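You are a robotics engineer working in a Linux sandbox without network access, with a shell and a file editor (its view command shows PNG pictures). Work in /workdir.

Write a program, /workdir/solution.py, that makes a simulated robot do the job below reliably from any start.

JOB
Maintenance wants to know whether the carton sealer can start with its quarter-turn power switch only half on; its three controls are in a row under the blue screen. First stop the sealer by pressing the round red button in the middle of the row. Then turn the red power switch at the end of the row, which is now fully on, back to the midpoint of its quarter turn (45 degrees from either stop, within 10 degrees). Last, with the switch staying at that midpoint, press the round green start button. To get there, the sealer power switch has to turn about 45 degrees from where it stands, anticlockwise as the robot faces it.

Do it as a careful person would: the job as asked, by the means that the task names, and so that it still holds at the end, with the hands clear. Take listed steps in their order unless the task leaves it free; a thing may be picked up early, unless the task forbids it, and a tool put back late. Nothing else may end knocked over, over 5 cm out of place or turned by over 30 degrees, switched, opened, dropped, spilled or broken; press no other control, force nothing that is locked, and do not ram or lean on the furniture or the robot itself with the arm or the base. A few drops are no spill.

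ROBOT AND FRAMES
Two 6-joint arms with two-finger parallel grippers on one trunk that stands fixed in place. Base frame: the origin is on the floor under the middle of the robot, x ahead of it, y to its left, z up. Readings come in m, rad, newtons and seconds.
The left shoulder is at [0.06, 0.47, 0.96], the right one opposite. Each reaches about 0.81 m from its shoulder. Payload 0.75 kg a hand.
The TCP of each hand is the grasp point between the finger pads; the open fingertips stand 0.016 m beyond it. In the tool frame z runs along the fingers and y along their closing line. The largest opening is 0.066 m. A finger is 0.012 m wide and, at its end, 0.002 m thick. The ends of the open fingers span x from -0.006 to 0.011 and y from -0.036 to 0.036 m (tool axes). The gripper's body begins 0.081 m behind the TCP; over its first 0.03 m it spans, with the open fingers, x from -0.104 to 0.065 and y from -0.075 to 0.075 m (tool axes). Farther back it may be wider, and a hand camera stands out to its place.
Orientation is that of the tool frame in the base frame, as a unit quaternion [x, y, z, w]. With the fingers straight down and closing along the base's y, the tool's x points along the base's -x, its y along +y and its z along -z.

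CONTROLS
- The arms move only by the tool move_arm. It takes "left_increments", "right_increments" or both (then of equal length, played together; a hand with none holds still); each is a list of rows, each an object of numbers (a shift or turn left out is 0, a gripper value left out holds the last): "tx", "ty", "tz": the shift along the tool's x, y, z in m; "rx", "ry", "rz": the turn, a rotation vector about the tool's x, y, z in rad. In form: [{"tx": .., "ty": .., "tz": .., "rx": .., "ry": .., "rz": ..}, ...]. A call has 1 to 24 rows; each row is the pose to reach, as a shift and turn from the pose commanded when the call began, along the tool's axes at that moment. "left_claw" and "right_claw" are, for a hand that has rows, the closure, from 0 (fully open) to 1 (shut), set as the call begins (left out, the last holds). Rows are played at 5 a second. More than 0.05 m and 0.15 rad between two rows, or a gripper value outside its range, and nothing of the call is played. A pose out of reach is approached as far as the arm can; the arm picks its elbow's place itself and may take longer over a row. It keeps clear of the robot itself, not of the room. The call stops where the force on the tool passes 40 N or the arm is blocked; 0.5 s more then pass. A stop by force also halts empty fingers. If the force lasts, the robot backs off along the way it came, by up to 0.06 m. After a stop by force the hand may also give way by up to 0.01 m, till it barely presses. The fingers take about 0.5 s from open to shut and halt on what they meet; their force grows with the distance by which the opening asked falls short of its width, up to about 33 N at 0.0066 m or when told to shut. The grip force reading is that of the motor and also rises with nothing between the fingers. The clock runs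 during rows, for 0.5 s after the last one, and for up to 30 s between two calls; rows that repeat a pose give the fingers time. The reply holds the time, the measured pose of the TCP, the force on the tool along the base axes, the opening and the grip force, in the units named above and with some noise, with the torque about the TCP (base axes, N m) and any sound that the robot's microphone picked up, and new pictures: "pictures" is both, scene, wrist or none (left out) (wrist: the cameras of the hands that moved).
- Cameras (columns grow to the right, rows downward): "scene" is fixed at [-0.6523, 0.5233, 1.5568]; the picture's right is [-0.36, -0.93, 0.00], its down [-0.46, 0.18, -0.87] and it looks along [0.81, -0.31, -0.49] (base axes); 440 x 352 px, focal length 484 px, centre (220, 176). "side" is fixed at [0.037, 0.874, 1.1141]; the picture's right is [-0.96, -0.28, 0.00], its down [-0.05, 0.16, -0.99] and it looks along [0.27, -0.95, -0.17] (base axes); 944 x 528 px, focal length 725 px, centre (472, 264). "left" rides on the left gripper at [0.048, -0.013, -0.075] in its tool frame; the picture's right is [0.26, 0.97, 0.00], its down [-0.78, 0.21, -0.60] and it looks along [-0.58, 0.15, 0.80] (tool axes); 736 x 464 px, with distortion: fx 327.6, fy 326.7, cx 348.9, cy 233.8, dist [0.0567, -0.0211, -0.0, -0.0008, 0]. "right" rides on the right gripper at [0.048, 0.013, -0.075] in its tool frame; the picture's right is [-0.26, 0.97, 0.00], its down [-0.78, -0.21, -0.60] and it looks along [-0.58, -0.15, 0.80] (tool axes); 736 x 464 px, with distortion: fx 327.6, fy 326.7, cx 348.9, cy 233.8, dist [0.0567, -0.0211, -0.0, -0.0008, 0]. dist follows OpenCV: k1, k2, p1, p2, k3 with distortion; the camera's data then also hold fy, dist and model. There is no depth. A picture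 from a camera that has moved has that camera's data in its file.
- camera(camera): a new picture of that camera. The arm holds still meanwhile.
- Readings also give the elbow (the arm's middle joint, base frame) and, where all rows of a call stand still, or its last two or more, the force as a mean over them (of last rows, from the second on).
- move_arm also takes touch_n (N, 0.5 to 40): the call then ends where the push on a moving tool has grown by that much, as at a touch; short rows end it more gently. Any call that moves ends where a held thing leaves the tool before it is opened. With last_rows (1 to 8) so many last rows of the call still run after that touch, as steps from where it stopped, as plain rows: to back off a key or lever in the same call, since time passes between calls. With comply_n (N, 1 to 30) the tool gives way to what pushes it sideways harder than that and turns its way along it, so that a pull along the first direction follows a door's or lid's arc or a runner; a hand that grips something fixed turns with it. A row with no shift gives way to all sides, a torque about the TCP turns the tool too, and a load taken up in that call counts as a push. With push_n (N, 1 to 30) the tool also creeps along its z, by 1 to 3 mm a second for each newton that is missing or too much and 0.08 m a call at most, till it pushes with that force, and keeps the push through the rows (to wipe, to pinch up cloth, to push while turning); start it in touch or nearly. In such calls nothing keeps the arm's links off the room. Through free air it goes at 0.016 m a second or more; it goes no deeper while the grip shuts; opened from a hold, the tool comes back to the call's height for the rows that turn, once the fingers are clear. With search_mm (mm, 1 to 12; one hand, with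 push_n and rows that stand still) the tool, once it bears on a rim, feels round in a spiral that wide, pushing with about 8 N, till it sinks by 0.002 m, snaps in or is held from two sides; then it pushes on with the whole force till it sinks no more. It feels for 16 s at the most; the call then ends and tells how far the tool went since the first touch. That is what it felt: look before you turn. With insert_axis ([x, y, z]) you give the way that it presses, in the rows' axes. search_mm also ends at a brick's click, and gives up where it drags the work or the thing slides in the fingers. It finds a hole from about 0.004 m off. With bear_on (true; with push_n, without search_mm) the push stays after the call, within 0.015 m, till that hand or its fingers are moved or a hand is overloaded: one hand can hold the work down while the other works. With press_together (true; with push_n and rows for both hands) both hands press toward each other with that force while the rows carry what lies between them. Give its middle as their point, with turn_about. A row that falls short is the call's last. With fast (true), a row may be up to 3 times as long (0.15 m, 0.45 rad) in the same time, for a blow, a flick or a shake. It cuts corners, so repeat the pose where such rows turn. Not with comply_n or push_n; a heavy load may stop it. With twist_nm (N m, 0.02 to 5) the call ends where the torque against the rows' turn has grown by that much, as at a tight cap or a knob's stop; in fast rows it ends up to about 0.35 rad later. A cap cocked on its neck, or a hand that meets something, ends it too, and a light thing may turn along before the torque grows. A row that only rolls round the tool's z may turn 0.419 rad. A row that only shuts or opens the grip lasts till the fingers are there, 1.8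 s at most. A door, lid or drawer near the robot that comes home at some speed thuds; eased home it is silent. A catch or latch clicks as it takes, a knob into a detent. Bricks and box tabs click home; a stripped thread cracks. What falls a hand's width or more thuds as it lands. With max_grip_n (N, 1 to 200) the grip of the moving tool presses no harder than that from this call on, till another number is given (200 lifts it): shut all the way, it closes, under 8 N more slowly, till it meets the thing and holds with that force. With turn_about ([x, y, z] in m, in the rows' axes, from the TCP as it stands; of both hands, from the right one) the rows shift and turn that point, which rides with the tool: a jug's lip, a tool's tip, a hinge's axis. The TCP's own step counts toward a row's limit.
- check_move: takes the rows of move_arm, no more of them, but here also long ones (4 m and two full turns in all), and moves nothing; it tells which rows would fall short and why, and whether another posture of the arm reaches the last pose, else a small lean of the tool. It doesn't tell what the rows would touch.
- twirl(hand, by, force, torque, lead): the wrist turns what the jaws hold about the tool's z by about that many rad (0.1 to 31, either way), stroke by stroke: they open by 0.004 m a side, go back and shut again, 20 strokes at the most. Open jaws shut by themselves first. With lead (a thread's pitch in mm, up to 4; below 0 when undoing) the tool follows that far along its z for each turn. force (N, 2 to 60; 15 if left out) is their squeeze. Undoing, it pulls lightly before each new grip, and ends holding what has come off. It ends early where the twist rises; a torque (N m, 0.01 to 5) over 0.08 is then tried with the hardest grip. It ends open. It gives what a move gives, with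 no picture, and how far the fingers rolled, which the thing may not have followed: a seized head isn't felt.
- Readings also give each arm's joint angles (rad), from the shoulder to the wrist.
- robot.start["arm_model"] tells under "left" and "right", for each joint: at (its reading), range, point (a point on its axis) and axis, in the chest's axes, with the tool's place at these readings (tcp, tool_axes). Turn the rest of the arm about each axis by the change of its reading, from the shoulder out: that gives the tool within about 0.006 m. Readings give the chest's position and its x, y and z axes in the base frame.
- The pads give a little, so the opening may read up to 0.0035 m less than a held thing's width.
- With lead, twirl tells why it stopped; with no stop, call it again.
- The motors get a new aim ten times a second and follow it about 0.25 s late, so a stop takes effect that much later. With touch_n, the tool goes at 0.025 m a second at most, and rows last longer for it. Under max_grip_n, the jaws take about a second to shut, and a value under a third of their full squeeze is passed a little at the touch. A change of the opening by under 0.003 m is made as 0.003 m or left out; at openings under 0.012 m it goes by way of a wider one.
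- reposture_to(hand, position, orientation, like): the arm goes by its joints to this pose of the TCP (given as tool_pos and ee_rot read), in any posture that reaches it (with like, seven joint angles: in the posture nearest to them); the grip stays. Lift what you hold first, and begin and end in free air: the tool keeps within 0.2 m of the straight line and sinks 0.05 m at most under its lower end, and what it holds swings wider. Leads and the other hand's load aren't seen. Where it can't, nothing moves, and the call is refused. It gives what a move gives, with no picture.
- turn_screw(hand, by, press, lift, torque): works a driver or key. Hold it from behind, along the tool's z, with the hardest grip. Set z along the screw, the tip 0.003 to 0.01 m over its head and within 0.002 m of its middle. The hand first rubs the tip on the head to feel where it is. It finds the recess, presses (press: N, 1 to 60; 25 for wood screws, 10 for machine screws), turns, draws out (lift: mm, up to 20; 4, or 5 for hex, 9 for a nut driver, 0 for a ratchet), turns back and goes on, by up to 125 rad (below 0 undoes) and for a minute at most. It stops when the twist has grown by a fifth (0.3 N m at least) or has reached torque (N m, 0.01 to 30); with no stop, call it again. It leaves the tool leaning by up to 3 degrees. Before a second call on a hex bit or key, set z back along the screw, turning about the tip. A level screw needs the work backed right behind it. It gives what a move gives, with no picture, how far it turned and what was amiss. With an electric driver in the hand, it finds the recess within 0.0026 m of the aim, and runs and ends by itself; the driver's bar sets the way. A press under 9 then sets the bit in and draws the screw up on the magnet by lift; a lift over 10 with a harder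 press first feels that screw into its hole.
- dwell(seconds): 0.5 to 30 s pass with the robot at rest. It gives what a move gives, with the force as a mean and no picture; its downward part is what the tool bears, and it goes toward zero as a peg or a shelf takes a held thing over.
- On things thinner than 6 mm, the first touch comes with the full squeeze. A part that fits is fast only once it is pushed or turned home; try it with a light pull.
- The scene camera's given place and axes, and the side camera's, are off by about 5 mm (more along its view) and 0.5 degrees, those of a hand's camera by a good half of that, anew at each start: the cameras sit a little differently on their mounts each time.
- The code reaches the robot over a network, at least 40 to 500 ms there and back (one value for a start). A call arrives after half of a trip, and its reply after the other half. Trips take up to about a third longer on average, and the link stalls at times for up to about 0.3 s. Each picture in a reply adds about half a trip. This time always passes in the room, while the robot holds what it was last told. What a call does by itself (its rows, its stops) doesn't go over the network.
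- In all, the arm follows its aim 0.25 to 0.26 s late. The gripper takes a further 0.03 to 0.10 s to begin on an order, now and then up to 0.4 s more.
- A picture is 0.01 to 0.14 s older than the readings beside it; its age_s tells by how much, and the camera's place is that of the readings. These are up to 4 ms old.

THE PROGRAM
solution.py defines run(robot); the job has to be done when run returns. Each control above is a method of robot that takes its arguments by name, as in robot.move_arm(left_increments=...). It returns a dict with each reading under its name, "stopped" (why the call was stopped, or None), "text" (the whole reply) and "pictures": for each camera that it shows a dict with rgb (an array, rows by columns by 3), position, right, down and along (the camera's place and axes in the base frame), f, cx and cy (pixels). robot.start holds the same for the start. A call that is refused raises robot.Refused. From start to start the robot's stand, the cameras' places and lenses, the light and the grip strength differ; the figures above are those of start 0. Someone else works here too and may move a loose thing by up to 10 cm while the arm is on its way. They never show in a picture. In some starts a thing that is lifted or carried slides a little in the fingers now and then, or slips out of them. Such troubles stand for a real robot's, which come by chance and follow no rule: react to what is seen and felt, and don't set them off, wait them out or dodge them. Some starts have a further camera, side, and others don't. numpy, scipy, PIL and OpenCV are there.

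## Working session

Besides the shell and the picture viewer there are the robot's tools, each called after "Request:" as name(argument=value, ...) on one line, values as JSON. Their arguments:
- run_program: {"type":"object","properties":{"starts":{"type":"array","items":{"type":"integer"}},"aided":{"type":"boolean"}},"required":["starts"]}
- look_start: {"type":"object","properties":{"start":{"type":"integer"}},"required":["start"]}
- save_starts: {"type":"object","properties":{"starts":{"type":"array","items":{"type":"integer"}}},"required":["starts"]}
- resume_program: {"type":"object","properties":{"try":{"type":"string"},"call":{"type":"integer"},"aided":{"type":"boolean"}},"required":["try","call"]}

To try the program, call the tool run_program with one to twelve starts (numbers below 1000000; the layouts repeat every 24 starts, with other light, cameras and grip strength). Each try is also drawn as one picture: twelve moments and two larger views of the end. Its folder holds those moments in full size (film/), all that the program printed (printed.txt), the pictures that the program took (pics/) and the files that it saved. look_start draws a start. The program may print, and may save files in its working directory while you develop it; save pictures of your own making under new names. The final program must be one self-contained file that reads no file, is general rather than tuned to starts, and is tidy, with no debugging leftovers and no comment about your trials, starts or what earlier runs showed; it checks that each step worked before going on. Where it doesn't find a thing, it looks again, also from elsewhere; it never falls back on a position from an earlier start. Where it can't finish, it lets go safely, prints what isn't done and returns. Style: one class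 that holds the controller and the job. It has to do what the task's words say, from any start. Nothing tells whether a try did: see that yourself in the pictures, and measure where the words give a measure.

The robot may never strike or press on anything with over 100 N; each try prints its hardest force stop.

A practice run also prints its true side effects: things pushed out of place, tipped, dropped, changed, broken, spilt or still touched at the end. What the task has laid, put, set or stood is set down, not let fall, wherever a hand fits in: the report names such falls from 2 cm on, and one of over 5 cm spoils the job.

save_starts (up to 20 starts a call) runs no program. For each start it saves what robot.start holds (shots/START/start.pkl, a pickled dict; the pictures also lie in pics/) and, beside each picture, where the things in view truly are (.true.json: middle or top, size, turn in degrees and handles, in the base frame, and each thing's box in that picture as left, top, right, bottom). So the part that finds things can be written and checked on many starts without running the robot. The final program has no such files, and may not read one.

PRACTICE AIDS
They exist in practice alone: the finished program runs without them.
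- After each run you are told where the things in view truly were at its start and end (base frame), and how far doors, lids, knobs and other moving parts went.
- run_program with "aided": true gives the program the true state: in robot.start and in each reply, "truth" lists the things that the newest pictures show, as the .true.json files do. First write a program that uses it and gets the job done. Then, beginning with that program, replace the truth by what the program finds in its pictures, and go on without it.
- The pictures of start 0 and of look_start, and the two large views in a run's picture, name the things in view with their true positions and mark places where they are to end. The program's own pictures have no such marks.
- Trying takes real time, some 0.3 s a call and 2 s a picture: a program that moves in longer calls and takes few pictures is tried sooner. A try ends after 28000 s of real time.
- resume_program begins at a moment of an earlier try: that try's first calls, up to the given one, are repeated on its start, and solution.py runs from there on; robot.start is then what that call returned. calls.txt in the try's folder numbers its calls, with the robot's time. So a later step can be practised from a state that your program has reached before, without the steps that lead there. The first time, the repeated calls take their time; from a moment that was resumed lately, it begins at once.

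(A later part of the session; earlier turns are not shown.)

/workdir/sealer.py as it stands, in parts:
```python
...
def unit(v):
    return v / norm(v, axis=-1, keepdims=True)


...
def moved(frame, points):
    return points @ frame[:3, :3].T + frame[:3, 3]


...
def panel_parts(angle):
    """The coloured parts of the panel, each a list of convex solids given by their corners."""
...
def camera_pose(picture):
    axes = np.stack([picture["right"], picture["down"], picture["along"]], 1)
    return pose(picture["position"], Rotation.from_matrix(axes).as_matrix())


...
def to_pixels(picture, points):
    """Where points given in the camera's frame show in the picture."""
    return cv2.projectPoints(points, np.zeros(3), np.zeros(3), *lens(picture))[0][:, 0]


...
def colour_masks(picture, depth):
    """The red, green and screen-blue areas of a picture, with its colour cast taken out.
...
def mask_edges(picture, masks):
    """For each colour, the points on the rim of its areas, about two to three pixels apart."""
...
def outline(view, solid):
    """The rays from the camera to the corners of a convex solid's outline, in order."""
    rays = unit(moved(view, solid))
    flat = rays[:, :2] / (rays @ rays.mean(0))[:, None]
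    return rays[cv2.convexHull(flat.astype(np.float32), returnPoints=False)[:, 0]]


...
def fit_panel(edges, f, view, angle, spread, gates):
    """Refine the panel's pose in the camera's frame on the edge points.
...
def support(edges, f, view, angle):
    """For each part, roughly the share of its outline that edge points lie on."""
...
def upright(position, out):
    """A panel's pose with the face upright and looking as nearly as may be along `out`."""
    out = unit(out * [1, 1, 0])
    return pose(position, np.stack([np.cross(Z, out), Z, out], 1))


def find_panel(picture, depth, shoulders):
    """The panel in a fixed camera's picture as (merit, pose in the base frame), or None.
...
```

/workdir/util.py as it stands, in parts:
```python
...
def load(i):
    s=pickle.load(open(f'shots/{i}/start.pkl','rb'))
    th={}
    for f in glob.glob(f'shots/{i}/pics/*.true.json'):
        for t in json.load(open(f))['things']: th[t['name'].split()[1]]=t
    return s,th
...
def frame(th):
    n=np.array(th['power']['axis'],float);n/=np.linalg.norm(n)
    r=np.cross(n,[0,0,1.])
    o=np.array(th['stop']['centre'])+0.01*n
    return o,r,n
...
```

```bash
cd /workdir; cat util.py; cat t_loc.py; ls
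```

```text
import pickle,numpy as np,cv2,json,glob,os
np.set_printoptions(precision=4,suppress=True,linewidth=200)
def load(i):
    s=pickle.load(open(f'shots/{i}/start.pkl','rb'))
    th={}
    for f in glob.glob(f'shots/{i}/pics/*.true.json'):
        for t in json.load(open(f))['things']: th[t['name'].split()[1]]=t
    return s,th
def ray(p,u,v):
    d=p['along']+p['right']*(u-p['cx'])/p['f']+p['down']*(v-p['cy'])/p['f']
    return d/np.linalg.norm(d)
def hit(p,u,v,pt,n):
    d=ray(p,u,v);return p['position']+d*np.dot(np.array(pt)-p['position'],n)/np.dot(d,n)
def frame(th):
    n=np.array(th['power']['axis'],float);n/=np.linalg.norm(n)
    r=np.cross(n,[0,0,1.])
    o=np.array(th['stop']['centre'])+0.01*n
    return o,r,n
STARTS=sorted(int(d) for d in os.listdir("shots"))
from util import load,frame,STARTS
import sealer as S,numpy as np,pickle
rows=[]
for i in STARTS:
    s,th=load(i);o,r,n=frame(th)
    for c in ('scene','side'):
        p=s['pictures'][c];cos=float(-n@S.unit(p['position']-o))
        for d in (1,.55):
            e=S.find_panel(p,d,np.array([[.06,.47,.96],[.06,-.47,.96]]))
            rows.append((i,c,d,cos,None if e is None else (e[0],(e[1][:3,3]-o)*1000,np.degrees(np.arctan2(np.cross(-n,e[1][:3,2])[2],-n@e[1][:3,2])))))
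pickle.dump(rows,open('loc.pkl','wb'))
audit.py
ba.py
c.py
collect.py
dbg_fault.py
dbg_log.py
dbg_noside.py
dbg_tail.py
dims.py
dims2.py
ex_body.py
ex_head.py
ex_tail.py
f.py
fits.pkl
fits_old.pkl
g.py
g2.py
kin.py
loc.pkl
m1.txt
m2.txt
m_left.png
m_right.png
m_scene.png
m_side.png
mg.py
mk.sh
mock.py
mont.py
pics
probe2.pkl
probe3.pkl
probe_tail.py
reg_sealer_v7.pkl
reg_sealer_v8.pkl
replay.py
runs
sealer.py
sealer_v1.py
sealer_v2.py
sealer_v3.py
sealer_v4.py
sealer_v5.py
sealer_v6.py
sealer_v7.py
sealer_v8.py
sealer_v9.py
shots
solution.py
st4.py
start0
survey.py
t_b.py
t_col.py
t_draw.py
t_droop.py
t_find.py
t_first.py
t_fuzz.py
t_loc.py
t_look.py
t_m.py
t_reg.py
t_route.py
t_route2.py
t_self.py
t_white.py
tips.py
tips2.py
tips3.py
util.py
view_404.png
view_454790.png
view_454790b.png
view_63.png
vm.py
z.png
z.py
```

```bash
cd /workdir; sed -n 330,660p sealer.py
```

```text
def recentred(picture, masks, view):
    """Guesses at the panel's pose: `view` slid along the face till a control lies on a blob near it."""
    f, out, shifts = picture["f"], view[:3, 2], []
    for name, place in PLACE.items():
        middle = moved(view, np.array([place, 0, 0.01]))
        centres, sizes = blobs(masks[COLOUR[name]], 0.5 * f)
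        for flat, size in zip(to_flat(picture, centres), sizes):
            ray = np.r_[flat / f, 1]
            shift = ray * (out @ middle) / (out @ ray) - middle
            if 0.004 < norm(shift) < 0.06 and size * middle[2] > 0.4 * RADIUS[name] * f:
                shifts.append(shift)
    return [pose(shift) @ view for shift in sorted(shifts, key=norm)]


def track_panel(picture, depth, expected, angle, spread):
    """Fit the panel to a hand camera's picture, from the poses expected of it in that camera's frame.

    Gives its pose there, the pointer's angle (None if it doesn't show) and each part's support.
    """
    masks, f = colour_masks(picture, depth), picture["f"]
    edges = mask_edges(picture, masks)
    views = [fit_panel(edges, f, guess, angle, spread, (30, 30, 20, 20, 10, 10, 5, 3))
             for view in expected for guess in [view] + recentred(picture, masks, view)]
    view = max(views, key=lambda view: sum(support(edges, f, view, angle).values()))
    pointer = pointer_angle(picture, view)
    angle = angle if pointer is None else pointer
    view = fit_panel(edges, f, view, angle, spread, (5, 3, 3, 2, 2))
    return view, pointer, support(edges, f, view, angle)


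def find_fingertips(picture, mount):
    """Correct the hand camera's pose in the tool frame by where it sees the open fingertips."""
    brightness = np.log(cv2.GaussianBlur(picture["rgb"].max(2).astype(np.float32), (0, 0), 0.8) + 10)
    reach, tips, seen = 35, [], []
    window = (2 * reach + 1,) * 2
    for side in (-1, 1):
        outline = TIP_OUTLINE * [1, side, 1]
        pixels = to_pixels(picture, moved(inv(mount), outline))
        contrast = []
        for a, b, count in zip(pixels, pixels[1:], (12, 14, 3, 16)):
            outward = 1.2 * side * unit(np.array([b[1] - a[1], a[0] - b[0]]))
            for point in np.linspace(a, b, count, endpoint=False):
                outer, inner = (cv2.getRectSubPix(brightness, window, tuple(point + way * outward))
                                for way in (1, -1))
                contrast.append(np.tanh((outer - inner) / 0.5))
        score = np.mean(contrast, axis=0)
        if score.max() < 0.3:
            return None
        row, column = np.unravel_index(score.argmax(), score.shape)
        tips.append(outline[2])
        seen.append(pixels[2] + (column - reach, row - reach))

    def misfit(shift):
        return (to_pixels(picture, moved(inv(pose(shift) @ mount), np.array(tips))) - seen).ravel()

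    best = least_squares(lambda shift: np.r_[misfit(shift), shift / 0.004], np.zeros(3), x_scale=0.01).x
    return pose(best) @ mount if abs(misfit(best)).max() < 3 and norm(best) < 0.014 else None


class SealerJob:
    """The controller of both arms, and the job."""

    def __init__(self, robot):
        self.robot = robot
        self.state = robot.start
        self.arms = {hand: self.read_arm(hand) for hand in HANDS}
        self.random = np.random.default_rng(0)
        self.panel = None               # its pose in the base frame
        self.hand = None                # the working hand
        self.work = {}                  # for each control, the tool's pose on it in the panel's frame
        self.wrist = None               # the sign of the wrist's bend in those poses
        self.given_mount = None         # the hand camera in the tool frame, as told
        self.mount = None               # and as checked on the fingertips
        self.sighted = False            # that camera has made the panel out
        self.offset = np.zeros(3)       # from the tool's place as read to its true place
        self.skew = np.eye(3)           # likewise for its axes
        self.angle = 0.0                # of the switch, as last seen
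        self.goal = None                # the switch's angle at the midpoint
        self.aim = None                 # the working arm's joint angles as commanded
        self.lead = None                # how far ahead of a joint they are as it turns down, and up
        self.fell_short = False         # the last move did not get to its end
        self.near_panel = False
        self.clicks = 0                 # heard so far

    # Arm model

    def read_arm(self, hand):
        model = self.robot.start["arm_model"][hand]
        points = np.array(model["point"])
        sense = np.ones(6)
        sense[[0, 3, 5]] = np.sign(model["axis"][0][2])
        q = np.array(model["at"])[JOINTS] * sense
        return {"shoulder": points[1] + self.robot.start["chest position"], "sense": sense,
                "upper": (turn(Z, q[0]) @ turn(Y, q[1])).T @ (points[3] - points[1]),
                "fore": norm(points[5] - points[3]), "hand": norm(model["tcp"] - points[5]),
                "range": np.array(model["range"])[JOINTS]}

    def joints(self, hand):
        return np.array(self.state[hand + "_joint angles"])[JOINTS]

    def forward(self, hand, q):
        """TCP, tool axes, wrist and elbow for rows of joint angles."""
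        arm = self.arms[hand]
        q = np.atleast_2d(q) * arm["sense"]
        upper = turn(Z, q[:, 0]) @ turn(Y, q[:, 1])
        fore = upper @ turn(Y, q[:, 2])
        axes = fore @ turn(Z, q[:, 3]) @ turn(Y, q[:, 4]) @ turn(Z, q[:, 5])
        elbow = arm["shoulder"] + upper @ arm["upper"]
        wrist = elbow + fore[:, :, 2] * arm["fore"]
        return wrist + axes[:, :, 2] * arm["hand"], axes, wrist, elbow

    def inverse(self, hand, poses, bend):
        """Joint angles, elbow up and the wrist bent to this side, for a stack of poses, or None."""
        arm = self.arms[hand]
        wrist = poses[:, :3, 3] - poses[:, :3, 2] * arm["hand"] - arm["shoulder"]
        span, upper, fore = norm(wrist, axis=1), norm(arm["upper"]), arm["fore"]
        if span.max() >= upper + fore or span.min() <= abs(upper - fore):
            return None
        crook = np.arctan2(arm["upper"][0], arm["upper"][2])
        waist = np.arctan2(wrist[:, 1], wrist[:, 0])
        shoulder = (np.arccos(wrist[:, 2] / span) - crook
                    - np.arccos((upper ** 2 + span ** 2 - fore ** 2) / (2 * upper * span)))
        elbow = np.pi + crook - np.arccos((upper ** 2 + fore ** 2 - span ** 2) / (2 * upper * fore))
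        rest = (turn(Z, waist) @ turn(Y, shoulder + elbow)).transpose(0, 2, 1) @ poses[:, :3, :3]
        return arm["sense"] * np.c_[waist, shoulder, elbow,
                                    np.arctan2(bend * rest[:, 1, 2], bend * rest[:, 0, 2]),
                                    bend * np.arccos(np.clip(rest[:, 2, 2], -1, 1)),
                                    np.arctan2(bend * rest[:, 2, 1], -bend * rest[:, 2, 0])]

    def balls(self, hand, q):
        """Centres and radii of balls that cover the hand, the forearm and the upper arm."""
        tcp, axes, wrist, elbow = self.forward(hand, q)
        shoulder = self.arms[hand]["shoulder"]
        links = [wrist + share * (elbow - wrist) for share in (0.2, 0.4, 0.6, 0.8)]
        links += [elbow] + [elbow + share * (shoulder - elbow) for share in (0.35, 0.65)]
        on_hand = tcp[:, None] + np.einsum("nij,kj->nki", axes, HAND_BALLS[:, :3])
        radii = np.r_[HAND_BALLS[:, 3], [0.034] * 4, 0.07, 0.045, 0.035]
        return np.concatenate([on_hand, np.stack(links, 1)], 1), radii

    def joint_room(self, hand, q):
        limits = self.arms[hand]["range"]
        return np.minimum(q - limits[:, 0], limits[:, 1] - q).min(-1)

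    def outreach(self, hand, q):
        """How far the wrist lies ahead of the waist's axis. The robot won't take it over that axis."""
        arm = self.arms[hand]
        heading = turn(Z, q[:, 0] * arm["sense"][0]) @ X
        return np.sum((self.forward(hand, q)[2] - arm["shoulder"]) * heading, axis=1)

    def clearance(self, hand, q, touching=False):
        """For rows of joint angles, the room left to the panel and the stand, and that to the arm itself.

        With `touching`, the fingers are meant to be on a control and don't count.
        """
        centres, radii = self.balls(hand, q)
        count, shoulder = len(HAND_BALLS), self.arms[hand]["shoulder"]
        true, tcp = centres.copy(), centres[:, :1]
        if hand == self.hand:
            true[:, :count] = tcp + self.offset + (centres[:, :count] - tcp) @ self.skew.T
        local = moved(inv(self.panel), true)
        to_panel = np.minimum(box_distance(local, HOUSING), box_distance(local, CONTROL_ROW)) - radii
        to_stand = np.minimum(box_distance(centres, DECK), box_distance(centres, MAST)) - radii
        own = [(shoulder, 0.045), (shoulder - 0.085 * Z, 0.068),
               (centres[:, -2:-1], radii[-2]), (centres[:, -1:], radii[-1])]
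        to_self = [norm(centres[:, :count] - centre, axis=2) - radii[:count] - size for centre, size in own]
        first = len(FINGER_BALLS) if touching else 0
        return np.array([np.minimum(to_panel[:, first:].min(1), to_stand.min(1)),
                         np.min(to_self, axis=(0, 2)) - SELF_MARGIN])

    def distance_to(self, hand, q, other, other_q):
        """For rows of joint angles, the room left to the other arm in any of its postures."""
        centres, radii = self.balls(hand, q)
        theirs, sizes = self.balls(other, other_q)
        theirs, sizes = theirs.reshape(-1, 3), np.tile(sizes, len(theirs))
        nearest = np.full(len(centres), np.inf)
        for centre, size in zip(theirs, sizes):
            nearest = np.minimum(nearest, (norm(centres - centre, axis=2) - radii - size).min(1))
        return nearest

    def depth_behind(self, hand, q):
        """How far the arm reaches behind the plane of the panel's face, where the machine is."""
        centres, radii = self.balls(hand, q)
        return np.maximum(radii - moved(inv(self.panel), centres)[:, :, 2], 0).max(1)

    # Planning

    @staticmethod
    def other(hand):
        return HANDS[1 - HANDS.index(hand)]

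    @staticmethod
    def tool_on(control, pitch, yaw):
        """The tool on a control, in the panel's frame, with level jaws and its camera below."""
        axes = turn(Y, yaw) @ turn(X, -pitch) @ np.stack([-Y, -X, -Z], 1)
        point, height = (PAD, GRIP_HEIGHT) if control == "switch" else (TIP, BUTTON_TOP)
        return pose(np.array([PLACE[control], 0, height]) - axes @ point, axes)

    @staticmethod
    def stroke(control, tool):
        """The poses that the tool goes through at a control, in the panel's frame."""
        back = pose(-Z * STANDOFF)
        if control != "switch":
            return np.array([tool @ back, tool, pose(-0.005 * Z) @ tool])
        turned = [about_switch(share * HALF_TURN) @ tool for share in (0, 0.5, 1.1)]
        return np.array([tool @ back, *turned, turned[-1] @ back])

    def tilts(self, hand, bend, control):
        """The ways to hold the tool at a control as (merit, pose), the roomiest and squarest first."""
        options = []
        yaws = (0,) if control == "switch" else range(-35, 36, 5)
        for pitch, yaw in itertools.product(range(10, 36, 5), yaws):
            tool = self.tool_on(control, np.radians(pitch), np.radians(yaw))
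            q = self.inverse(hand, self.as_read(self.stroke(control, tool)), bend)
            if q is None or abs(np.diff(q, axis=0)).max() > 1.5:
                continue
            around, to_self = self.clearance(hand, q, touching=True).min(1)
            play = min(self.joint_room(hand, q).min(), abs(q[:, 4]).min() - 0.15)
            if around > 0.005 and to_self > -0.02 and play > 0.08:
                tilt = 0.03 * abs(pitch - 20) + 0.015 * abs(yaw)
                options.append((60 * min(around, to_self, 0.025) + 6 * min(play, 0.25) - tilt, tool))
        return sorted(options, key=lambda option: -option[0])

    def plan_work(self):
        """Choose the hand, its wrist's side and its tilt at each control."""
        plans = []
        for hand, bend in itertools.product(HANDS, (-1, 1)):
            tilts = {control: self.tilts(hand, bend, control) for control in PLACE}
            if all(tilts.values()):
                tilts = {control: options[0] for control, options in tilts.items()}
                reach = norm(self.panel[:3, 3] - self.arms[hand]["shoulder"])
                merit = sum(tilt[0] for tilt in tilts.values()) - 10 * reach - 0.2 * bend
                plans.append((merit, hand, bend, {control: tilt[1] for control, tilt in tilts.items()}))
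        if not plans:
            raise Failed("neither hand reaches all three controls")
        _, self.hand, self.wrist, self.work = max(plans, key=lambda plan: plan[0])

    def choose_tilt(self, control, change, failures):
        """Take the best tilt at a control that the robot's own check allows; after failures, a later one."""
        options = self.tilts(self.hand, self.wrist, control)[:20]
        for _, tool in options[failures:] + options[:failures]:
            step = inv(self.tool_read(self.hand)) @ self.as_read(change @ tool @ pose(-Z * (STANDOFF + SPARE)))
            verdict = self.robot.check_move(**{self.hand + "_increments": as_rows([step])})["text"]
            if "every row is in reach" in verdict or "another posture" in verdict:
                self.work[control] = tool
                return

    def route(self, hand, goal):
        """Joint angles from the present posture to `goal`, by two waypoints that keep the arm clear."""
        start, other = self.joints(hand), self.other(hand)
        shares = (np.arange(10)[:, None] + 1) / 10

        def sample(waypoints):
            ends = np.concatenate([np.broadcast_to(start, (len(waypoints), 1, 6)), waypoints,
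                                   np.broadcast_to(goal, (len(waypoints), 1, 6))], 1)
            legs = np.diff(ends, axis=1)
            q = (ends[:, :-1, None] + shares * legs[:, :, None]).reshape(-1, 6)
            return q, np.repeat(norm(legs * (1.5, 1.5, 1.2, 0.6, 0.8, 0.5), axis=2), len(shares), axis=1)

        def room(q):
            return np.vstack([self.clearance(hand, q), self.distance_to(hand, q, other, self.joints(other))])

        least = np.minimum(room(np.array([start, goal])).min(1, keepdims=True), 0.02) - 0.003

        def cost(waypoints):
            q, lengths = sample(waypoints)
            spare = room(q)
            tight = 8 * np.sum(np.maximum(1 - spare / 0.06, 0) ** 2, axis=0) + 30 * self.depth_behind(hand, q)
            barred = (2000 * np.maximum(least - spare, 0).sum(0)
                      + 200 * np.maximum(0.03 - self.joint_room(hand, q), 0)
                      + 200 * np.maximum(0.08 - self.outreach(hand, q), 0))
            return (lengths * (1 + tight.reshape(lengths.shape)) + barred.reshape(lengths.shape)).mean(1)

        straight = start + np.array([[1 / 3], [2 / 3]]) * (goal - start)
        for boldness in (0.25, 0.5, 0.8):
            best, spread = straight, np.full((2, 6), boldness * min(1, abs(goal - start).max()))
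            centre = best
            for _ in range(14):
                tries = np.concatenate([[best], centre + spread * self.random.normal(size=(70, 2, 6))])
                elite = tries[np.argsort(cost(tries))[:10]]
                best, centre, spread = elite[0], elite.mean(0), 0.5 * spread + 0.5 * elite.std(0)
            direct = cost(straight[None])[0] < 1.1 * cost(best[None])[0]
            q = sample((straight if direct else best)[None])[0]
            if np.all(room(q) >= least - 0.002) and self.joint_room(hand, q).min() > 0:
                return np.array([start, goal] if direct else [start, *best, goal])
        raise Failed(f"no clear way for the {hand} arm")

    # Moving

    def tool_read(self, hand):
        return pose(self.state[hand + "_tool_pos"], Rotation.from_quat(self.state[hand + "_ee_rot"]).as_matrix())

    def tool_now(self):
        """The working tool's true pose in the panel's frame."""
        read = self.tool_read(self.hand)
        return inv(self.panel) @ pose(read[:3, 3] + self.offset, self.skew @ read[:3, :3])

    def as_read(self, tool):
        """What the readings will be with the working tool truly at this pose in the panel's frame."""
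        read = self.panel @ tool
        read[..., :3, 3] -= self.offset
        read[..., :3, :3] = self.skew.T @ read[..., :3, :3]
        return read

    def swing(self, hand, goal):
        """Go by the joints to a posture, in short legs along a clear route; tell whether it got there."""
        for _ in range(5):
            try:
                waypoints = self.route(hand, goal)
                for a, b in zip(waypoints, waypoints[1:]):
                    for q in np.linspace(a, b, int(abs(b - a).max() / 0.6) + 2)[1:]:
                        tcp, axes, _, _ = self.forward(hand, q)
                        self.state = self.robot.reposture_to(
                            hand=hand, position=tcp[0].tolist(), like=np.insert(q, 2, 0).tolist(),
                            orientation=Rotation.from_matrix(axes[0]).as_quat().tolist())
                        if self.state["stopped"]:
                            raise Failed(self.state["stopped"])
            except (Failed, self.robot.Refused) as reason:
                print(f"The {hand} arm takes another way: {reason}")
                continue
            if abs(self.joints(hand) - goal).max() < 0.2:
                return True
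        return False

    def play(self, hand, steps, **options):
        """Move a hand through poses given in the frame of its commanded pose."""
        self.state = self.robot.move_arm(**{hand + "_increments": as_rows(steps)}, **options)
        self.clicks += "click" in self.state["text"]
        self.fell_short = bool(self.state["stopped"]) or "out of reach" in self.state["text"]

    def drive(self, aims):
```

```bash
cd /workdir; sed -n 660,961p sealer.py
```

```text
    def drive(self, aims):
        """Command the working arm through rows of joint angles."""
        limits = self.arms[self.hand]["range"]
        aims = np.clip(np.vstack([aims, aims[-1]]), limits[:, 0] + 0.02, limits[:, 1] - 0.02)
        tcp, axes, _, _ = self.forward(self.hand, np.vstack([self.aim, aims]))
        poses = np.array([pose(*entry) for entry in zip(tcp, axes)])
        self.play(self.hand, inv(poses[0]) @ poses[1:])
        self.aim = self.posture() + self.lead.mean(0) if self.fell_short else aims[-1]

    def posture(self, poses=None):
        """The working arm's joint angles for a stack of poses as read, or for its present pose."""
        if poses is None:
            return self.posture(self.tool_read(self.hand)[None])[0]
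        q = self.inverse(self.hand, poses, self.wrist)
        if q is None:
            raise Failed("the hand would be out of its reach")
        return q

    def note_lead(self, way):
        """Note how far the command is ahead of the joints that have just turned one `way` or the other."""
        lead = np.clip(self.aim - self.posture(), -0.07, 0.07)
        down, up = (lead, lead) if self.lead is None else self.lead
        self.lead = np.array([np.where(way < 0, lead, np.minimum(down, lead)),
                              np.where(way > 0, lead, np.maximum(up, lead))])

    def move_to(self, tool, speed=0.015, in_free_air=True):
        """Move the working tool in a line to a pose in the panel's frame, at `speed` m a row.

        Friction holds each joint until its command is some way ahead. That slack is taken up
        first, or the hand would leave the line whenever a joint has to turn back.
        """
        start = self.tool_read(self.hand)
        step = inv(start) @ self.as_read(tool)
        shift, rotation = step[:3, 3], rotvec(step[:3, :3])
        count = min(21, int(max(norm(shift) / speed, norm(rotation) / 0.07)) + 1)
        q = self.posture(np.array([start @ pose(share * shift, turn(rotation, share))
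                                   for share in np.linspace(0, 1, count + 1)]))
        way = np.sign(q[-1] - q[0]) * (abs(q[-1] - q[0]) > 0.002)
        aims = q + np.select([way < 0, way > 0], list(self.lead), np.clip(self.aim - q[0], *self.lead))
        self.drive(np.vstack([(self.aim + aims[0]) / 2, aims]))
        if in_free_air and not self.fell_short:
            self.note_lead(way)

    def feel_slack(self):
        """Back off along the fingers and return, in free air, so that the lead is known both ways."""
        tool = self.tool_now()
        for back in (SPARE / 2, SPARE, 0):
            self.move_to(tool @ pose(-back * Z))

    def set_jaws(self, closure):
        self.play(self.hand, [pose()] * 3, **{self.hand + "_claw": closure})

    def tilt_from(self, tool):
        return norm(rotvec(self.tool_now()[:3, :3].T @ tool[:3, :3]))

    def eased(self, tool):
        """The pose with the tool's axes as they are, if those will do: the wrist has some play."""
        return tool if self.tilt_from(tool) > np.radians(3) else pose(tool[:3, 3], self.tool_now()[:3, :3])

    def steer_to(self, tool, tolerance, speed=0.015):
        """Move, look and correct till the tool is truly at a pose; tell whether it got there."""
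        for attempt in range(7):
            self.move_to(self.eased(tool), speed)
            if self.fell_short or not self.look():
                return False
            miss = norm(self.tool_now()[:3, 3] - tool[:3, 3])
            if miss < tolerance + 0.0003 * attempt and self.tilt_from(tool) < np.radians(4):
                return True
        return False

    def draw_back(self):
        """Take the fingers back along themselves to the standoff, at first in short steps."""
        if self.near_panel:
            tool = self.tool_now()
            for back in (0.005, 0.012, 0.02):
                self.move_to(tool @ pose(-back * Z), speed=0.005, in_free_air=back > 0.005)
            over_control = np.clip(moved(tool, TIP)[2] - BUTTON_TOP, 0, 0.03)
            self.move_to(tool @ pose(-Z * (STANDOFF - over_control)))
            self.near_panel = False

    # Seeing

    def picture(self, camera):
        return self.robot.camera(camera=camera)["pictures"][camera]

    def locate_panel(self):
        """Find the panel with the fixed cameras; lift the hands out of their view if need be."""
        pictures = {name: picture for name, picture in self.robot.start["pictures"].items() if name not in HANDS}
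        shoulders = np.array([arm["shoulder"] for arm in self.arms.values()])
        for attempt in range(4):
            for depth in COLOUR_DEPTHS:
                found = {name: entry for name, picture in pictures.items()
                         if (entry := find_panel(picture, depth, shoulders))}
                if found:
                    best = max(found.values(), key=lambda entry: entry[0])[1]
                    weights = [(merit * pictures[name]["f"]) ** 2 * (norm((panel - best)[:3, 3]) < 0.04)
                               for name, (merit, panel) in found.items()]
                    mean = np.average([panel for _, panel in found.values()], axis=0, weights=weights)
                    self.panel = upright(mean[:3, 3], mean[:3, 2])
                    return
            if attempt:
                for hand in HANDS:
                    upward = self.tool_read(hand)[:3, :3].T @ Z
                    self.play(hand, [pose(height * upward) for height in (0.02, 0.04, 0.06)], touch_n=15)
            pictures = {name: self.picture(name) for name in pictures}
        raise Failed("the control panel was not found")

    def look(self, at_pointer=False):
        """Look with the hand camera, twice if need be; tell whether the panel was made out.

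        With `at_pointer`, the switch's pointer has to show too.
        """
        return any(self.study(self.picture(self.hand), at_pointer) for _ in range(2))

    def study(self, picture, at_pointer):
        """Learn from a hand camera's picture where the tool truly is and how the switch stands.

        The tool's axes are found anew only from afar and with two controls in view. Near the panel,
        or where the fingers hide all but one control, they are kept much as they were.
        """
        camera = camera_pose(picture)
        if self.given_mount is None:
            self.given_mount = inv(self.tool_read(self.hand)) @ camera
        if self.mount is None and self.state[self.hand + "_finger_gap"] > 0.064:
            self.mount = find_fingertips(picture, self.given_mount)
        mount = self.given_mount if self.mount is None else self.mount
        read = camera @ inv(self.given_mount)
        likely = inv(pose(read[:3, 3] + self.offset, self.skew @ read[:3, :3]) @ mount) @ self.panel
        expected = [likely] if self.sighted else [likely @ pose(out * Z) for out in (0, -0.025, 0.025)]

        for anew, depth in itertools.product((False,) if self.near_panel else (True, False), COLOUR_DEPTHS):
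            spread = (0.015,) * 3 + (0.05 if anew else 0.004,) * 3
            view, pointer, seen = track_panel(picture, depth, expected, self.angle, spread)
            _, second, best = sorted(seen[name] for name in PLACE)
            backed = second > 0.35 if anew else self.near_panel or (self.sighted and seen["screen"] > 0.15)
            if best > 0.55 and backed:
                self.sighted = True
                true = self.panel @ inv(mount @ view)
                self.offset, self.skew = true[:3, 3] - read[:3, 3], true[:3, :3] @ read[:3, :3].T
                self.angle = self.angle if pointer is None else pointer
                return pointer is not None or not at_pointer
        return False

    # The job

    def park_idle_arm(self):
        """Take the other arm the shortest way out of the working arm's room."""
        idle = self.other(self.hand)
        strokes = [self.inverse(self.hand, self.panel @ self.stroke(control, tool), self.wrist)
                   for control, tool in self.work.items()]
        busy = np.vstack([stroke[[0, -1]] for stroke in strokes] + [self.joints(self.hand)])
        now = self.joints(idle)
        if self.distance_to(idle, now, self.hand, busy)[0] > 0.15 and self.clearance(idle, now).min() > 0.03:
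            return
        q = now + self.random.normal(size=(3000, 6)) * (0.6, 0.6, 0.6, 0, 0.4, 0.6)
        q = q[(self.joint_room(idle, q) > 0.15) & (self.outreach(idle, q) > 0.1)
              & (self.clearance(idle, q).min(0) > 0.07)
              & (self.forward(idle, q)[0][:, 2] > self.panel[2, 3] + 0.1)]
        if len(q):
            crowding = np.maximum(0.2 - self.distance_to(idle, q, self.hand, busy), 0)
            cost = norm(q - now, axis=1) + 20 * crowding + 10 * self.depth_behind(idle, q)
            if any(self.swing(idle, place) for place in q[np.argsort(cost)[:3]]):
                return
        raise Failed(f"the {idle} arm can't be taken out of the way")

    def face(self, control, change=pose(), failures=0):
        """Bring the open hand to its standoff before a control, with the panel in view.

        `change` moves that pose in the panel's frame.
        """
        first_time = not self.sighted
        for attempt, aside in enumerate(((0, 0, 0), (0, 0.02, 0.01), (0.025, 0.02, 0.01), (-0.025, 0.02, 0.01))):
            self.choose_tilt(control, change, failures + attempt)
            standoff = change @ self.work[control] @ pose(-Z * STANDOFF)
            wary = standoff if self.sighted else standoff @ pose(-Z * SPARE)
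            self.aim = self.posture(self.as_read(pose(aside) @ wary)[None])[0]
            if self.swing(self.hand, self.aim):
                self.note_lead(np.zeros(6))
                if self.look() and self.steer_to(standoff, 0.006):
                    if first_time:
                        self.feel_slack()
                    return
        raise Failed(f"the hand can't be brought before the {control} control by sight")

    def push_button(self, tool):
        """Push in short steps till the button clicks and bottoms; tell whether it clicked."""
        force, before = self.hand + "_contact_force", self.clicks
        self.move_to(self.eased(pose(0.004 * Z) @ tool), speed=0.005, in_free_air=False)
        free, read = self.panel[:3, 2] @ self.state[force], self.tool_read(self.hand)
        here, deeper = self.posture(np.array([read, pose(-0.0015 * self.panel[:3, 2]) @ read]))
        for _ in range(14):
            clicked = self.clicks > before
            self.drive([self.aim + deeper - here])
            push = self.panel[:3, 2] @ self.state[force] - free
            depth = BUTTON_TOP - moved(self.tool_now(), TIP)[2]
            if self.state["stopped"] or push > (10 if clicked else 22) or depth > 0.01:
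                break
        return self.clicks > before

    def press(self, button):
        for failures in range(4):
            self.face(button, failures=failures)
            self.near_panel = True
            tool, clicked = self.work[button], False
            if self.steer_to(pose(0.016 * Z) @ tool, 0.004):
                self.set_jaws(1.0)
                clicked = self.push_button(tool)
            self.draw_back()
            self.set_jaws(0.0)
            if clicked:
                print(f"The {button} button clicked.")
                return
        raise Failed(f"the {button} button did not click")

    def holds_switch(self):
        return abs(self.state[self.hand + "_finger_gap"] - 2 * RADIUS["switch"]) < 0.005

    def grip_switch(self):
        """Close in on the switch and take its bar by the two ends, if the hand gets there."""
        tool = about_switch(self.angle) @ self.work["switch"]
        self.near_panel = True
        stages = ((0.03, 0.004), (0.013, 0.004), (0, 0.003))
        if all(self.steer_to(tool @ pose(-back * Z), tolerance, speed=0.007) for back, tolerance in stages):
            self.set_jaws(1.0)

    def turn_held_switch(self):
        """Roll the hand about the switch's axis, in steps checked on the pointer."""
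        for _ in range(7):
            if not self.holds_switch() or self.state["stopped"] or not self.look(at_pointer=True):
                return
            step = np.clip(self.goal - self.angle, -np.radians(16), np.radians(16))
            if abs(step) < np.radians(1.5):
                return
            self.move_to(about_switch(step) @ self.tool_now(), speed=0.005, in_free_air=False)
            self.angle += step

    def read_switch(self):
        """The switch's angle, seen with the fingers off it; from other places too if need be."""
        for aside in (None, (0, 0, 0), (0, -0.015, 0.01), (0.02, 0.015, 0.01)):
            if aside:
                self.face("switch", pose(aside))
            if self.look(at_pointer=True):
                return self.angle
        raise Failed("the switch's pointer can't be seen")

    def switch_is_half_on(self, tolerance):
        miss = self.read_switch() - self.goal
        print(f"The switch stands {np.degrees(HALF_TURN + miss):.1f} degrees back from fully on.")
        return abs(miss) < np.radians(tolerance)

    def set_switch_half_on(self):
        self.face("switch")
        self.goal = np.clip(self.read_switch(), -0.05, 0.05) + HALF_TURN
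        for attempt in range(6):
            self.grip_switch()
            self.turn_held_switch()
            self.set_jaws(0.0)
            self.draw_back()
            if self.switch_is_half_on(tolerance=4.5 + 0.6 * attempt):
                return
            self.face("switch", about_switch(self.angle), failures=attempt)
        raise Failed("the switch does not stay at its midpoint")

    def get_ready(self):
        self.locate_panel()
        self.plan_work()
        self.park_idle_arm()

    def stand_clear(self):
        """End with the hand well off the panel, where it has the switch in view."""
        self.face("switch")
        self.move_to(self.work["switch"] @ pose(-Z * (STANDOFF + 0.04)))
        if not self.switch_is_half_on(tolerance=9):
            raise Failed("the switch has left its midpoint")

    def let_go(self):
        if self.near_panel:
            if self.state[self.hand + "_finger_gap"] > 0.01:
                self.set_jaws(0.0)
            self.draw_back()

    def run(self):
        steps = [("find the panel and make room", self.get_ready),
                 ("press STOP", lambda: self.press("stop")),
                 ("turn the power switch to its midpoint", self.set_switch_half_on),
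                 ("press START", lambda: self.press("start")),
                 ("stand clear with the switch at its midpoint", self.stand_clear)]
        for index, (_, step) in enumerate(steps):
            try:
                step()
            except (Failed, self.robot.Refused) as reason:
                try:
                    self.let_go()
                except (Failed, self.robot.Refused) as hindrance:
                    print(f"The hand could not draw back: {hindrance}")
                print(f"Gave up: {reason}. Not done: " + "; ".join(name for name, _ in steps[index:]) + ".")
                return
        print("Done: sealer stopped, power switch half on, START pressed.")


def run(robot):
    SealerJob(robot).run()
```

```bash
cd /workdir; cat > t_dbg.py <<'E'
from util import load,frame
import sealer as S,numpy as np,sys,cv2
from numpy.linalg import inv,norm
sh=np.array([[.06,.47,.96],[.06,-.47,.96]])
tiles=[]
for i,c in [(181,'scene'),(82,'scene'),(95,'scene'),(42,'scene'),(53,'scene'),(105,'side'),(162,'side'),(454790,'side')]:
    s,th=load(i);o,r,n=frame(th);p=s['pictures'][c]
    true=S.upright(o,-n);view=inv(S.camera_pose(p))@true
    for d in (1,.55):
        m=S.colour_masks(p,d);e=S.mask_edges(p,m)
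        v=S.fit_panel(e,p['f'],view,0,(0.05,)*3+(0.01,.2,.01),(12,12,8,8,5,5,3,3,2))
        f=S.find_panel(p,d,sh)
        print(i,c,d,{k:round(x,2) for k,x in S.support(e,p['f'],v,0).items()},'found',None if f is None else (round(f[0],2),(f[1][:3,3]-o).round(3),round(float(f[1][:3,2]@S.unit(p['position']-f[1][:3,3])),3)))
    if c=='scene':
        px=S.to_pixels(p,S.moved(view,np.array([[0,.11,0.]])))[0].astype(int)
        def crop(a): 
            a=np.pad(a,((100,100),(100,100),(0,0)));return cv2.resize(a[px[1]+30:px[1]+170,px[0]+30:px[0]+170],None,fx=2.5,fy=2.5,interpolation=cv2.INTER_NEAREST)
        col=[crop(p['rgb'])]
        for d in (1,.55):
            m=S.colour_masks(p,d);col.append(crop(np.dstack([m['red'],m['green'],m['blue']])*255))
        tiles.append(np.vstack(col))
cv2.imwrite('z.png',np.hstack(tiles)[:,:,::-1])
E
python3 t_dbg.py
```

```text
181 scene 1 {'start': np.float64(0.13), 'stop': np.float64(0.16), 'switch': np.float64(0.34), 'screen': np.float64(0.79)} found None
181 scene 0.55 {'start': np.float64(0.13), 'stop': np.float64(0.08), 'switch': np.float64(0.17), 'screen': np.float64(0.77)} found None
82 scene 1 {'start': np.float64(0.05), 'stop': np.float64(0.13), 'switch': np.float64(0.17), 'screen': np.float64(0.77)} found None
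82 scene 0.55 {'start': np.float64(0.0), 'stop': np.float64(0.13), 'switch': np.float64(0.17), 'screen': np.float64(0.77)} found (np.float64(4.23), array([-0.001,  0.014, -0.003]), 0.773)
95 scene 1 {'start': np.float64(0.0), 'stop': np.float64(0.83), 'switch': np.float64(0.67), 'screen': np.float64(0.0)} found None
95 scene 0.55 {'start': np.float64(0.0), 'stop': np.float64(0.83), 'switch': np.float64(0.67), 'screen': np.float64(0.0)} found None
42 scene 1 {'start': np.float64(0.3), 'stop': 1.0, 'switch': np.float64(0.95), 'screen': np.float64(0.18)} found None
42 scene 0.55 {'start': np.float64(0.24), 'stop': np.float64(0.73), 'switch': np.float64(0.88), 'screen': np.float64(0.54)} found (np.float64(3.47), array([-0.019,  0.008,  0.009]), 0.658)
53 scene 1 {'start': np.float64(0.16), 'stop': 1.0, 'switch': np.float64(0.83), 'screen': np.float64(0.13)} found None
53 scene 0.55 {'start': np.float64(0.29), 'stop': 1.0, 'switch': np.float64(0.73), 'screen': np.float64(0.22)} found (np.float64(2.18), array([ 0.024,  0.013, -0.016]), 0.503)
105 side 1 {'start': np.float64(0.58), 'stop': np.float64(0.18), 'switch': np.float64(0.68), 'screen': np.float64(0.66)} found (np.float64(4.55), array([ 0.02 , -0.745, -0.466]), 0.006)
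105 side 0.55 {'start': np.float64(0.55), 'stop': np.float64(0.18), 'switch': np.float64(0.67), 'screen': np.float64(0.65)} found (np.float64(4.65), array([ 0.02 , -0.76 , -0.473]), 0.006)
162 side 1 {'start': np.float64(0.41), 'stop': np.float64(0.69), 'switch': np.float64(0.29), 'screen': np.float64(0.5)} found (np.float64(4.08), array([ 0.006, -0.483, -0.369]), 0.007)
162 side 0.55 {'start': np.float64(0.53), 'stop': np.float64(0.69), 'switch': np.float64(0.32), 'screen': np.float64(0.43)} found (np.float64(4.28), array([ 0.007, -0.477, -0.365]), 0.01)
454790 side 1 {'start': np.float64(0.89), 'stop': np.float64(0.56), 'switch': np.float64(0.55), 'screen': np.float64(0.73)} found (np.float64(4.13), array([ 0.006, -0.164, -0.045]), 0.008)
454790 side 0.55 {'start': np.float64(0.68), 'stop': np.float64(0.58), 'switch': np.float64(0.49), 'screen': np.float64(0.72)} found (np.float64(3.99), array([ 0.006, -0.179, -0.049]), 0.008)
```

View /workdir/z.png

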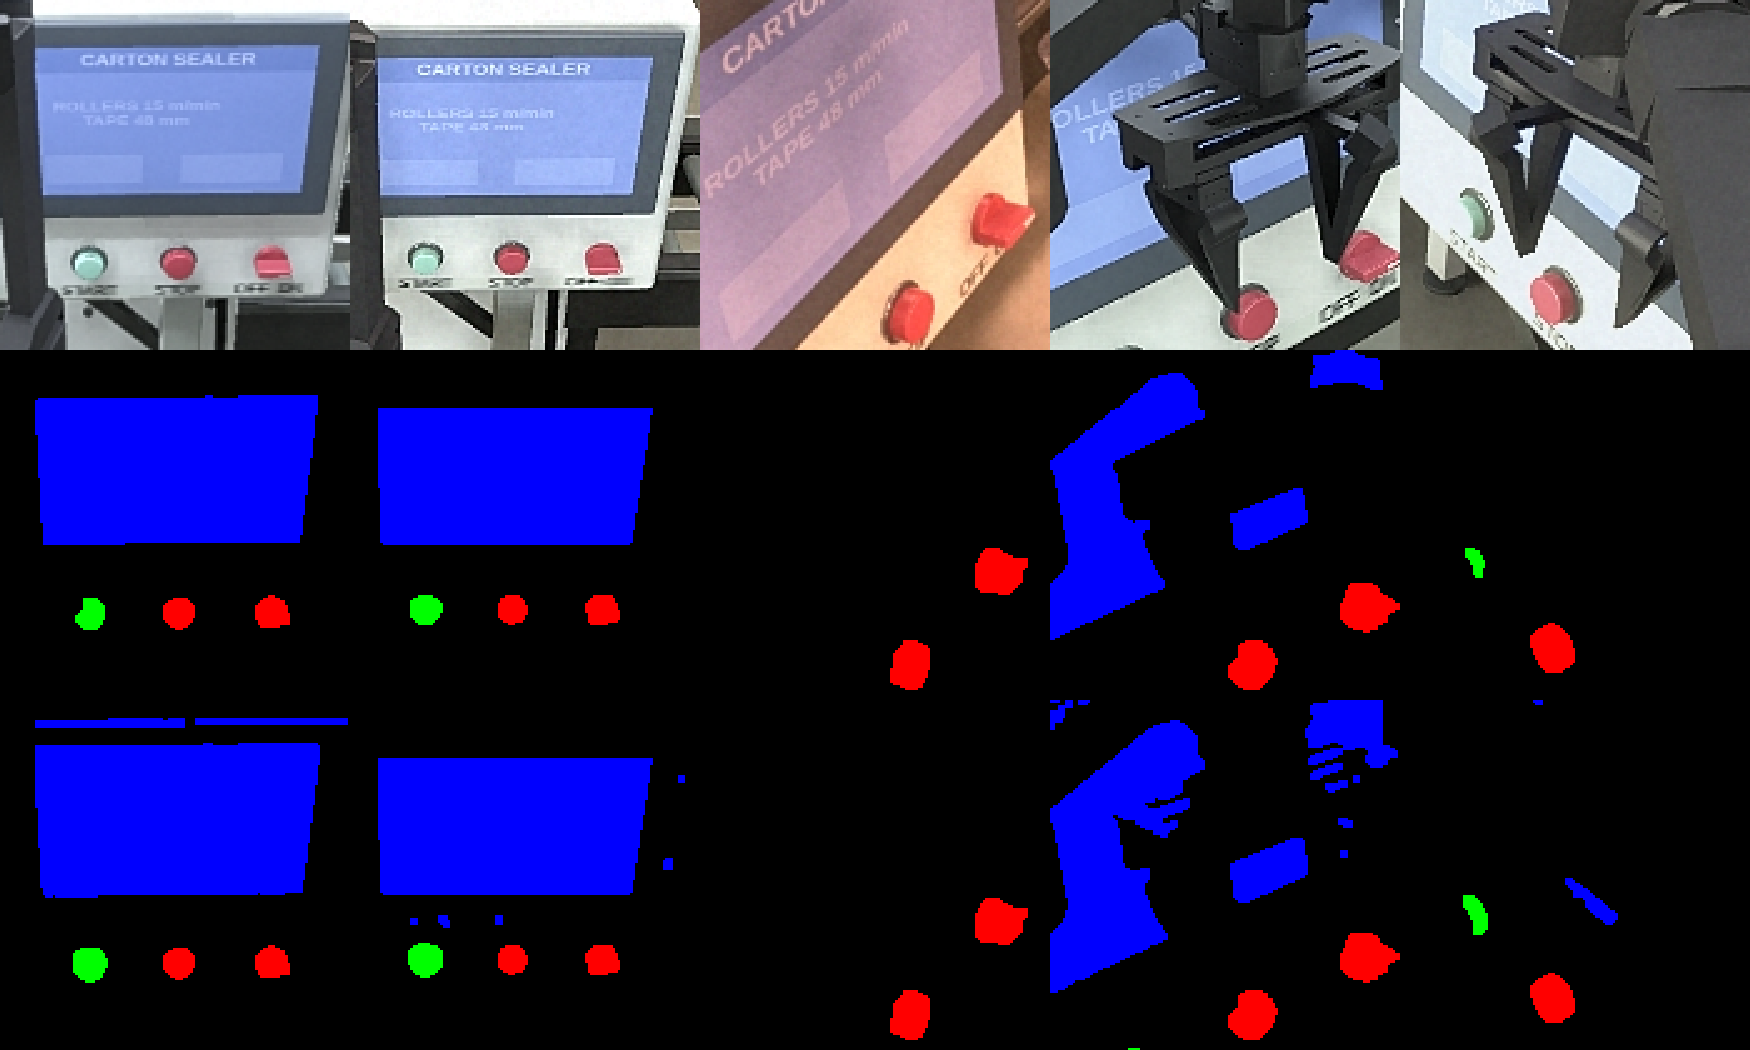

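```bash
cd /workdir; cat > t_dbg2.py <<'E'
from util import load,frame
import sealer as S,numpy as np,sys,cv2
from numpy.linalg import inv,norm
tiles=[]
for i in (181,82):
    s,th=load(i);o,r,n=frame(th);p=s['pictures']['scene']
    true=S.upright(o,-n);view=inv(S.camera_pose(p))@true
    m=S.colour_masks(p,1);e=S.mask_edges(p,m)
    for gates in ((12,12,8,8,5,5,3,3,2),(5,5,3,3,2),(3,3,3,2,2)):
        v=S.fit_panel(e,p['f'],view,0,(0.05,)*3+(0.01,.2,.01),gates)
        print(i,gates,{k:round(float(x),2) for k,x in S.support(e,p['f'],v,0).items()},((S.camera_pose(p)@v)[:3,3]-o).round(3))
        im=cv2.resize(p['rgb'],None,fx=4,fy=4,interpolation=cv2.INTER_NEAREST)
        for name,solids in S.panel_parts(0).items():
            for so in solids:
                px=(S.to_pixels(p,S.outline(v,so))+.5)*4
                cv2.polylines(im,[px.astype(np.int32)],True,(255,255,0),1)
        c=((S.to_pixels(p,S.moved(view,np.array([[0,.11,0.]])))[0])*4).astype(int)
        im=np.pad(im,((400,400),(400,400),(0,0)))
        tiles.append(im[c[1]+140:c[1]+660,c[0]+100:c[0]+680])
cv2.imwrite('z.png',np.vstack([np.hstack(tiles[:3]),np.hstack(tiles[3:])])[:,:,::-1])
s,th=load(95)
cv2.imwrite('z2.png',np.vstack([np.hstack([cv2.resize(s['pictures'][k]['rgb'],(736,464)) for k in ks]) for ks in (('scene','side'),('left','right'))])[:,:,::-1])
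E
python3 t_dbg2.py
```

```text
181 (12, 12, 8, 8, 5, 5, 3, 3, 2) {'start': 0.13, 'stop': 0.16, 'switch': 0.34, 'screen': 0.79} [ 0.007 -0.02  -0.005]
181 (5, 5, 3, 3, 2) {'start': 0.84, 'stop': 1.0, 'switch': 0.95, 'screen': 0.55} [ 0.    -0.006 -0.002]
181 (3, 3, 3, 2, 2) {'start': 0.84, 'stop': 1.0, 'switch': 0.95, 'screen': 0.55} [ 0.    -0.006 -0.002]
82 (12, 12, 8, 8, 5, 5, 3, 3, 2) {'start': 0.05, 'stop': 0.13, 'switch': 0.17, 'screen': 0.77} [ 0.002 -0.009 -0.006]
82 (5, 5, 3, 3, 2) {'start': 1.0, 'stop': 1.0, 'switch': 0.86, 'screen': 0.55} [ 0.     0.013 -0.003]
82 (3, 3, 3, 2, 2) {'start': 1.0, 'stop': 1.0, 'switch': 0.86, 'screen': 0.55} [-0.     0.013 -0.003]
```

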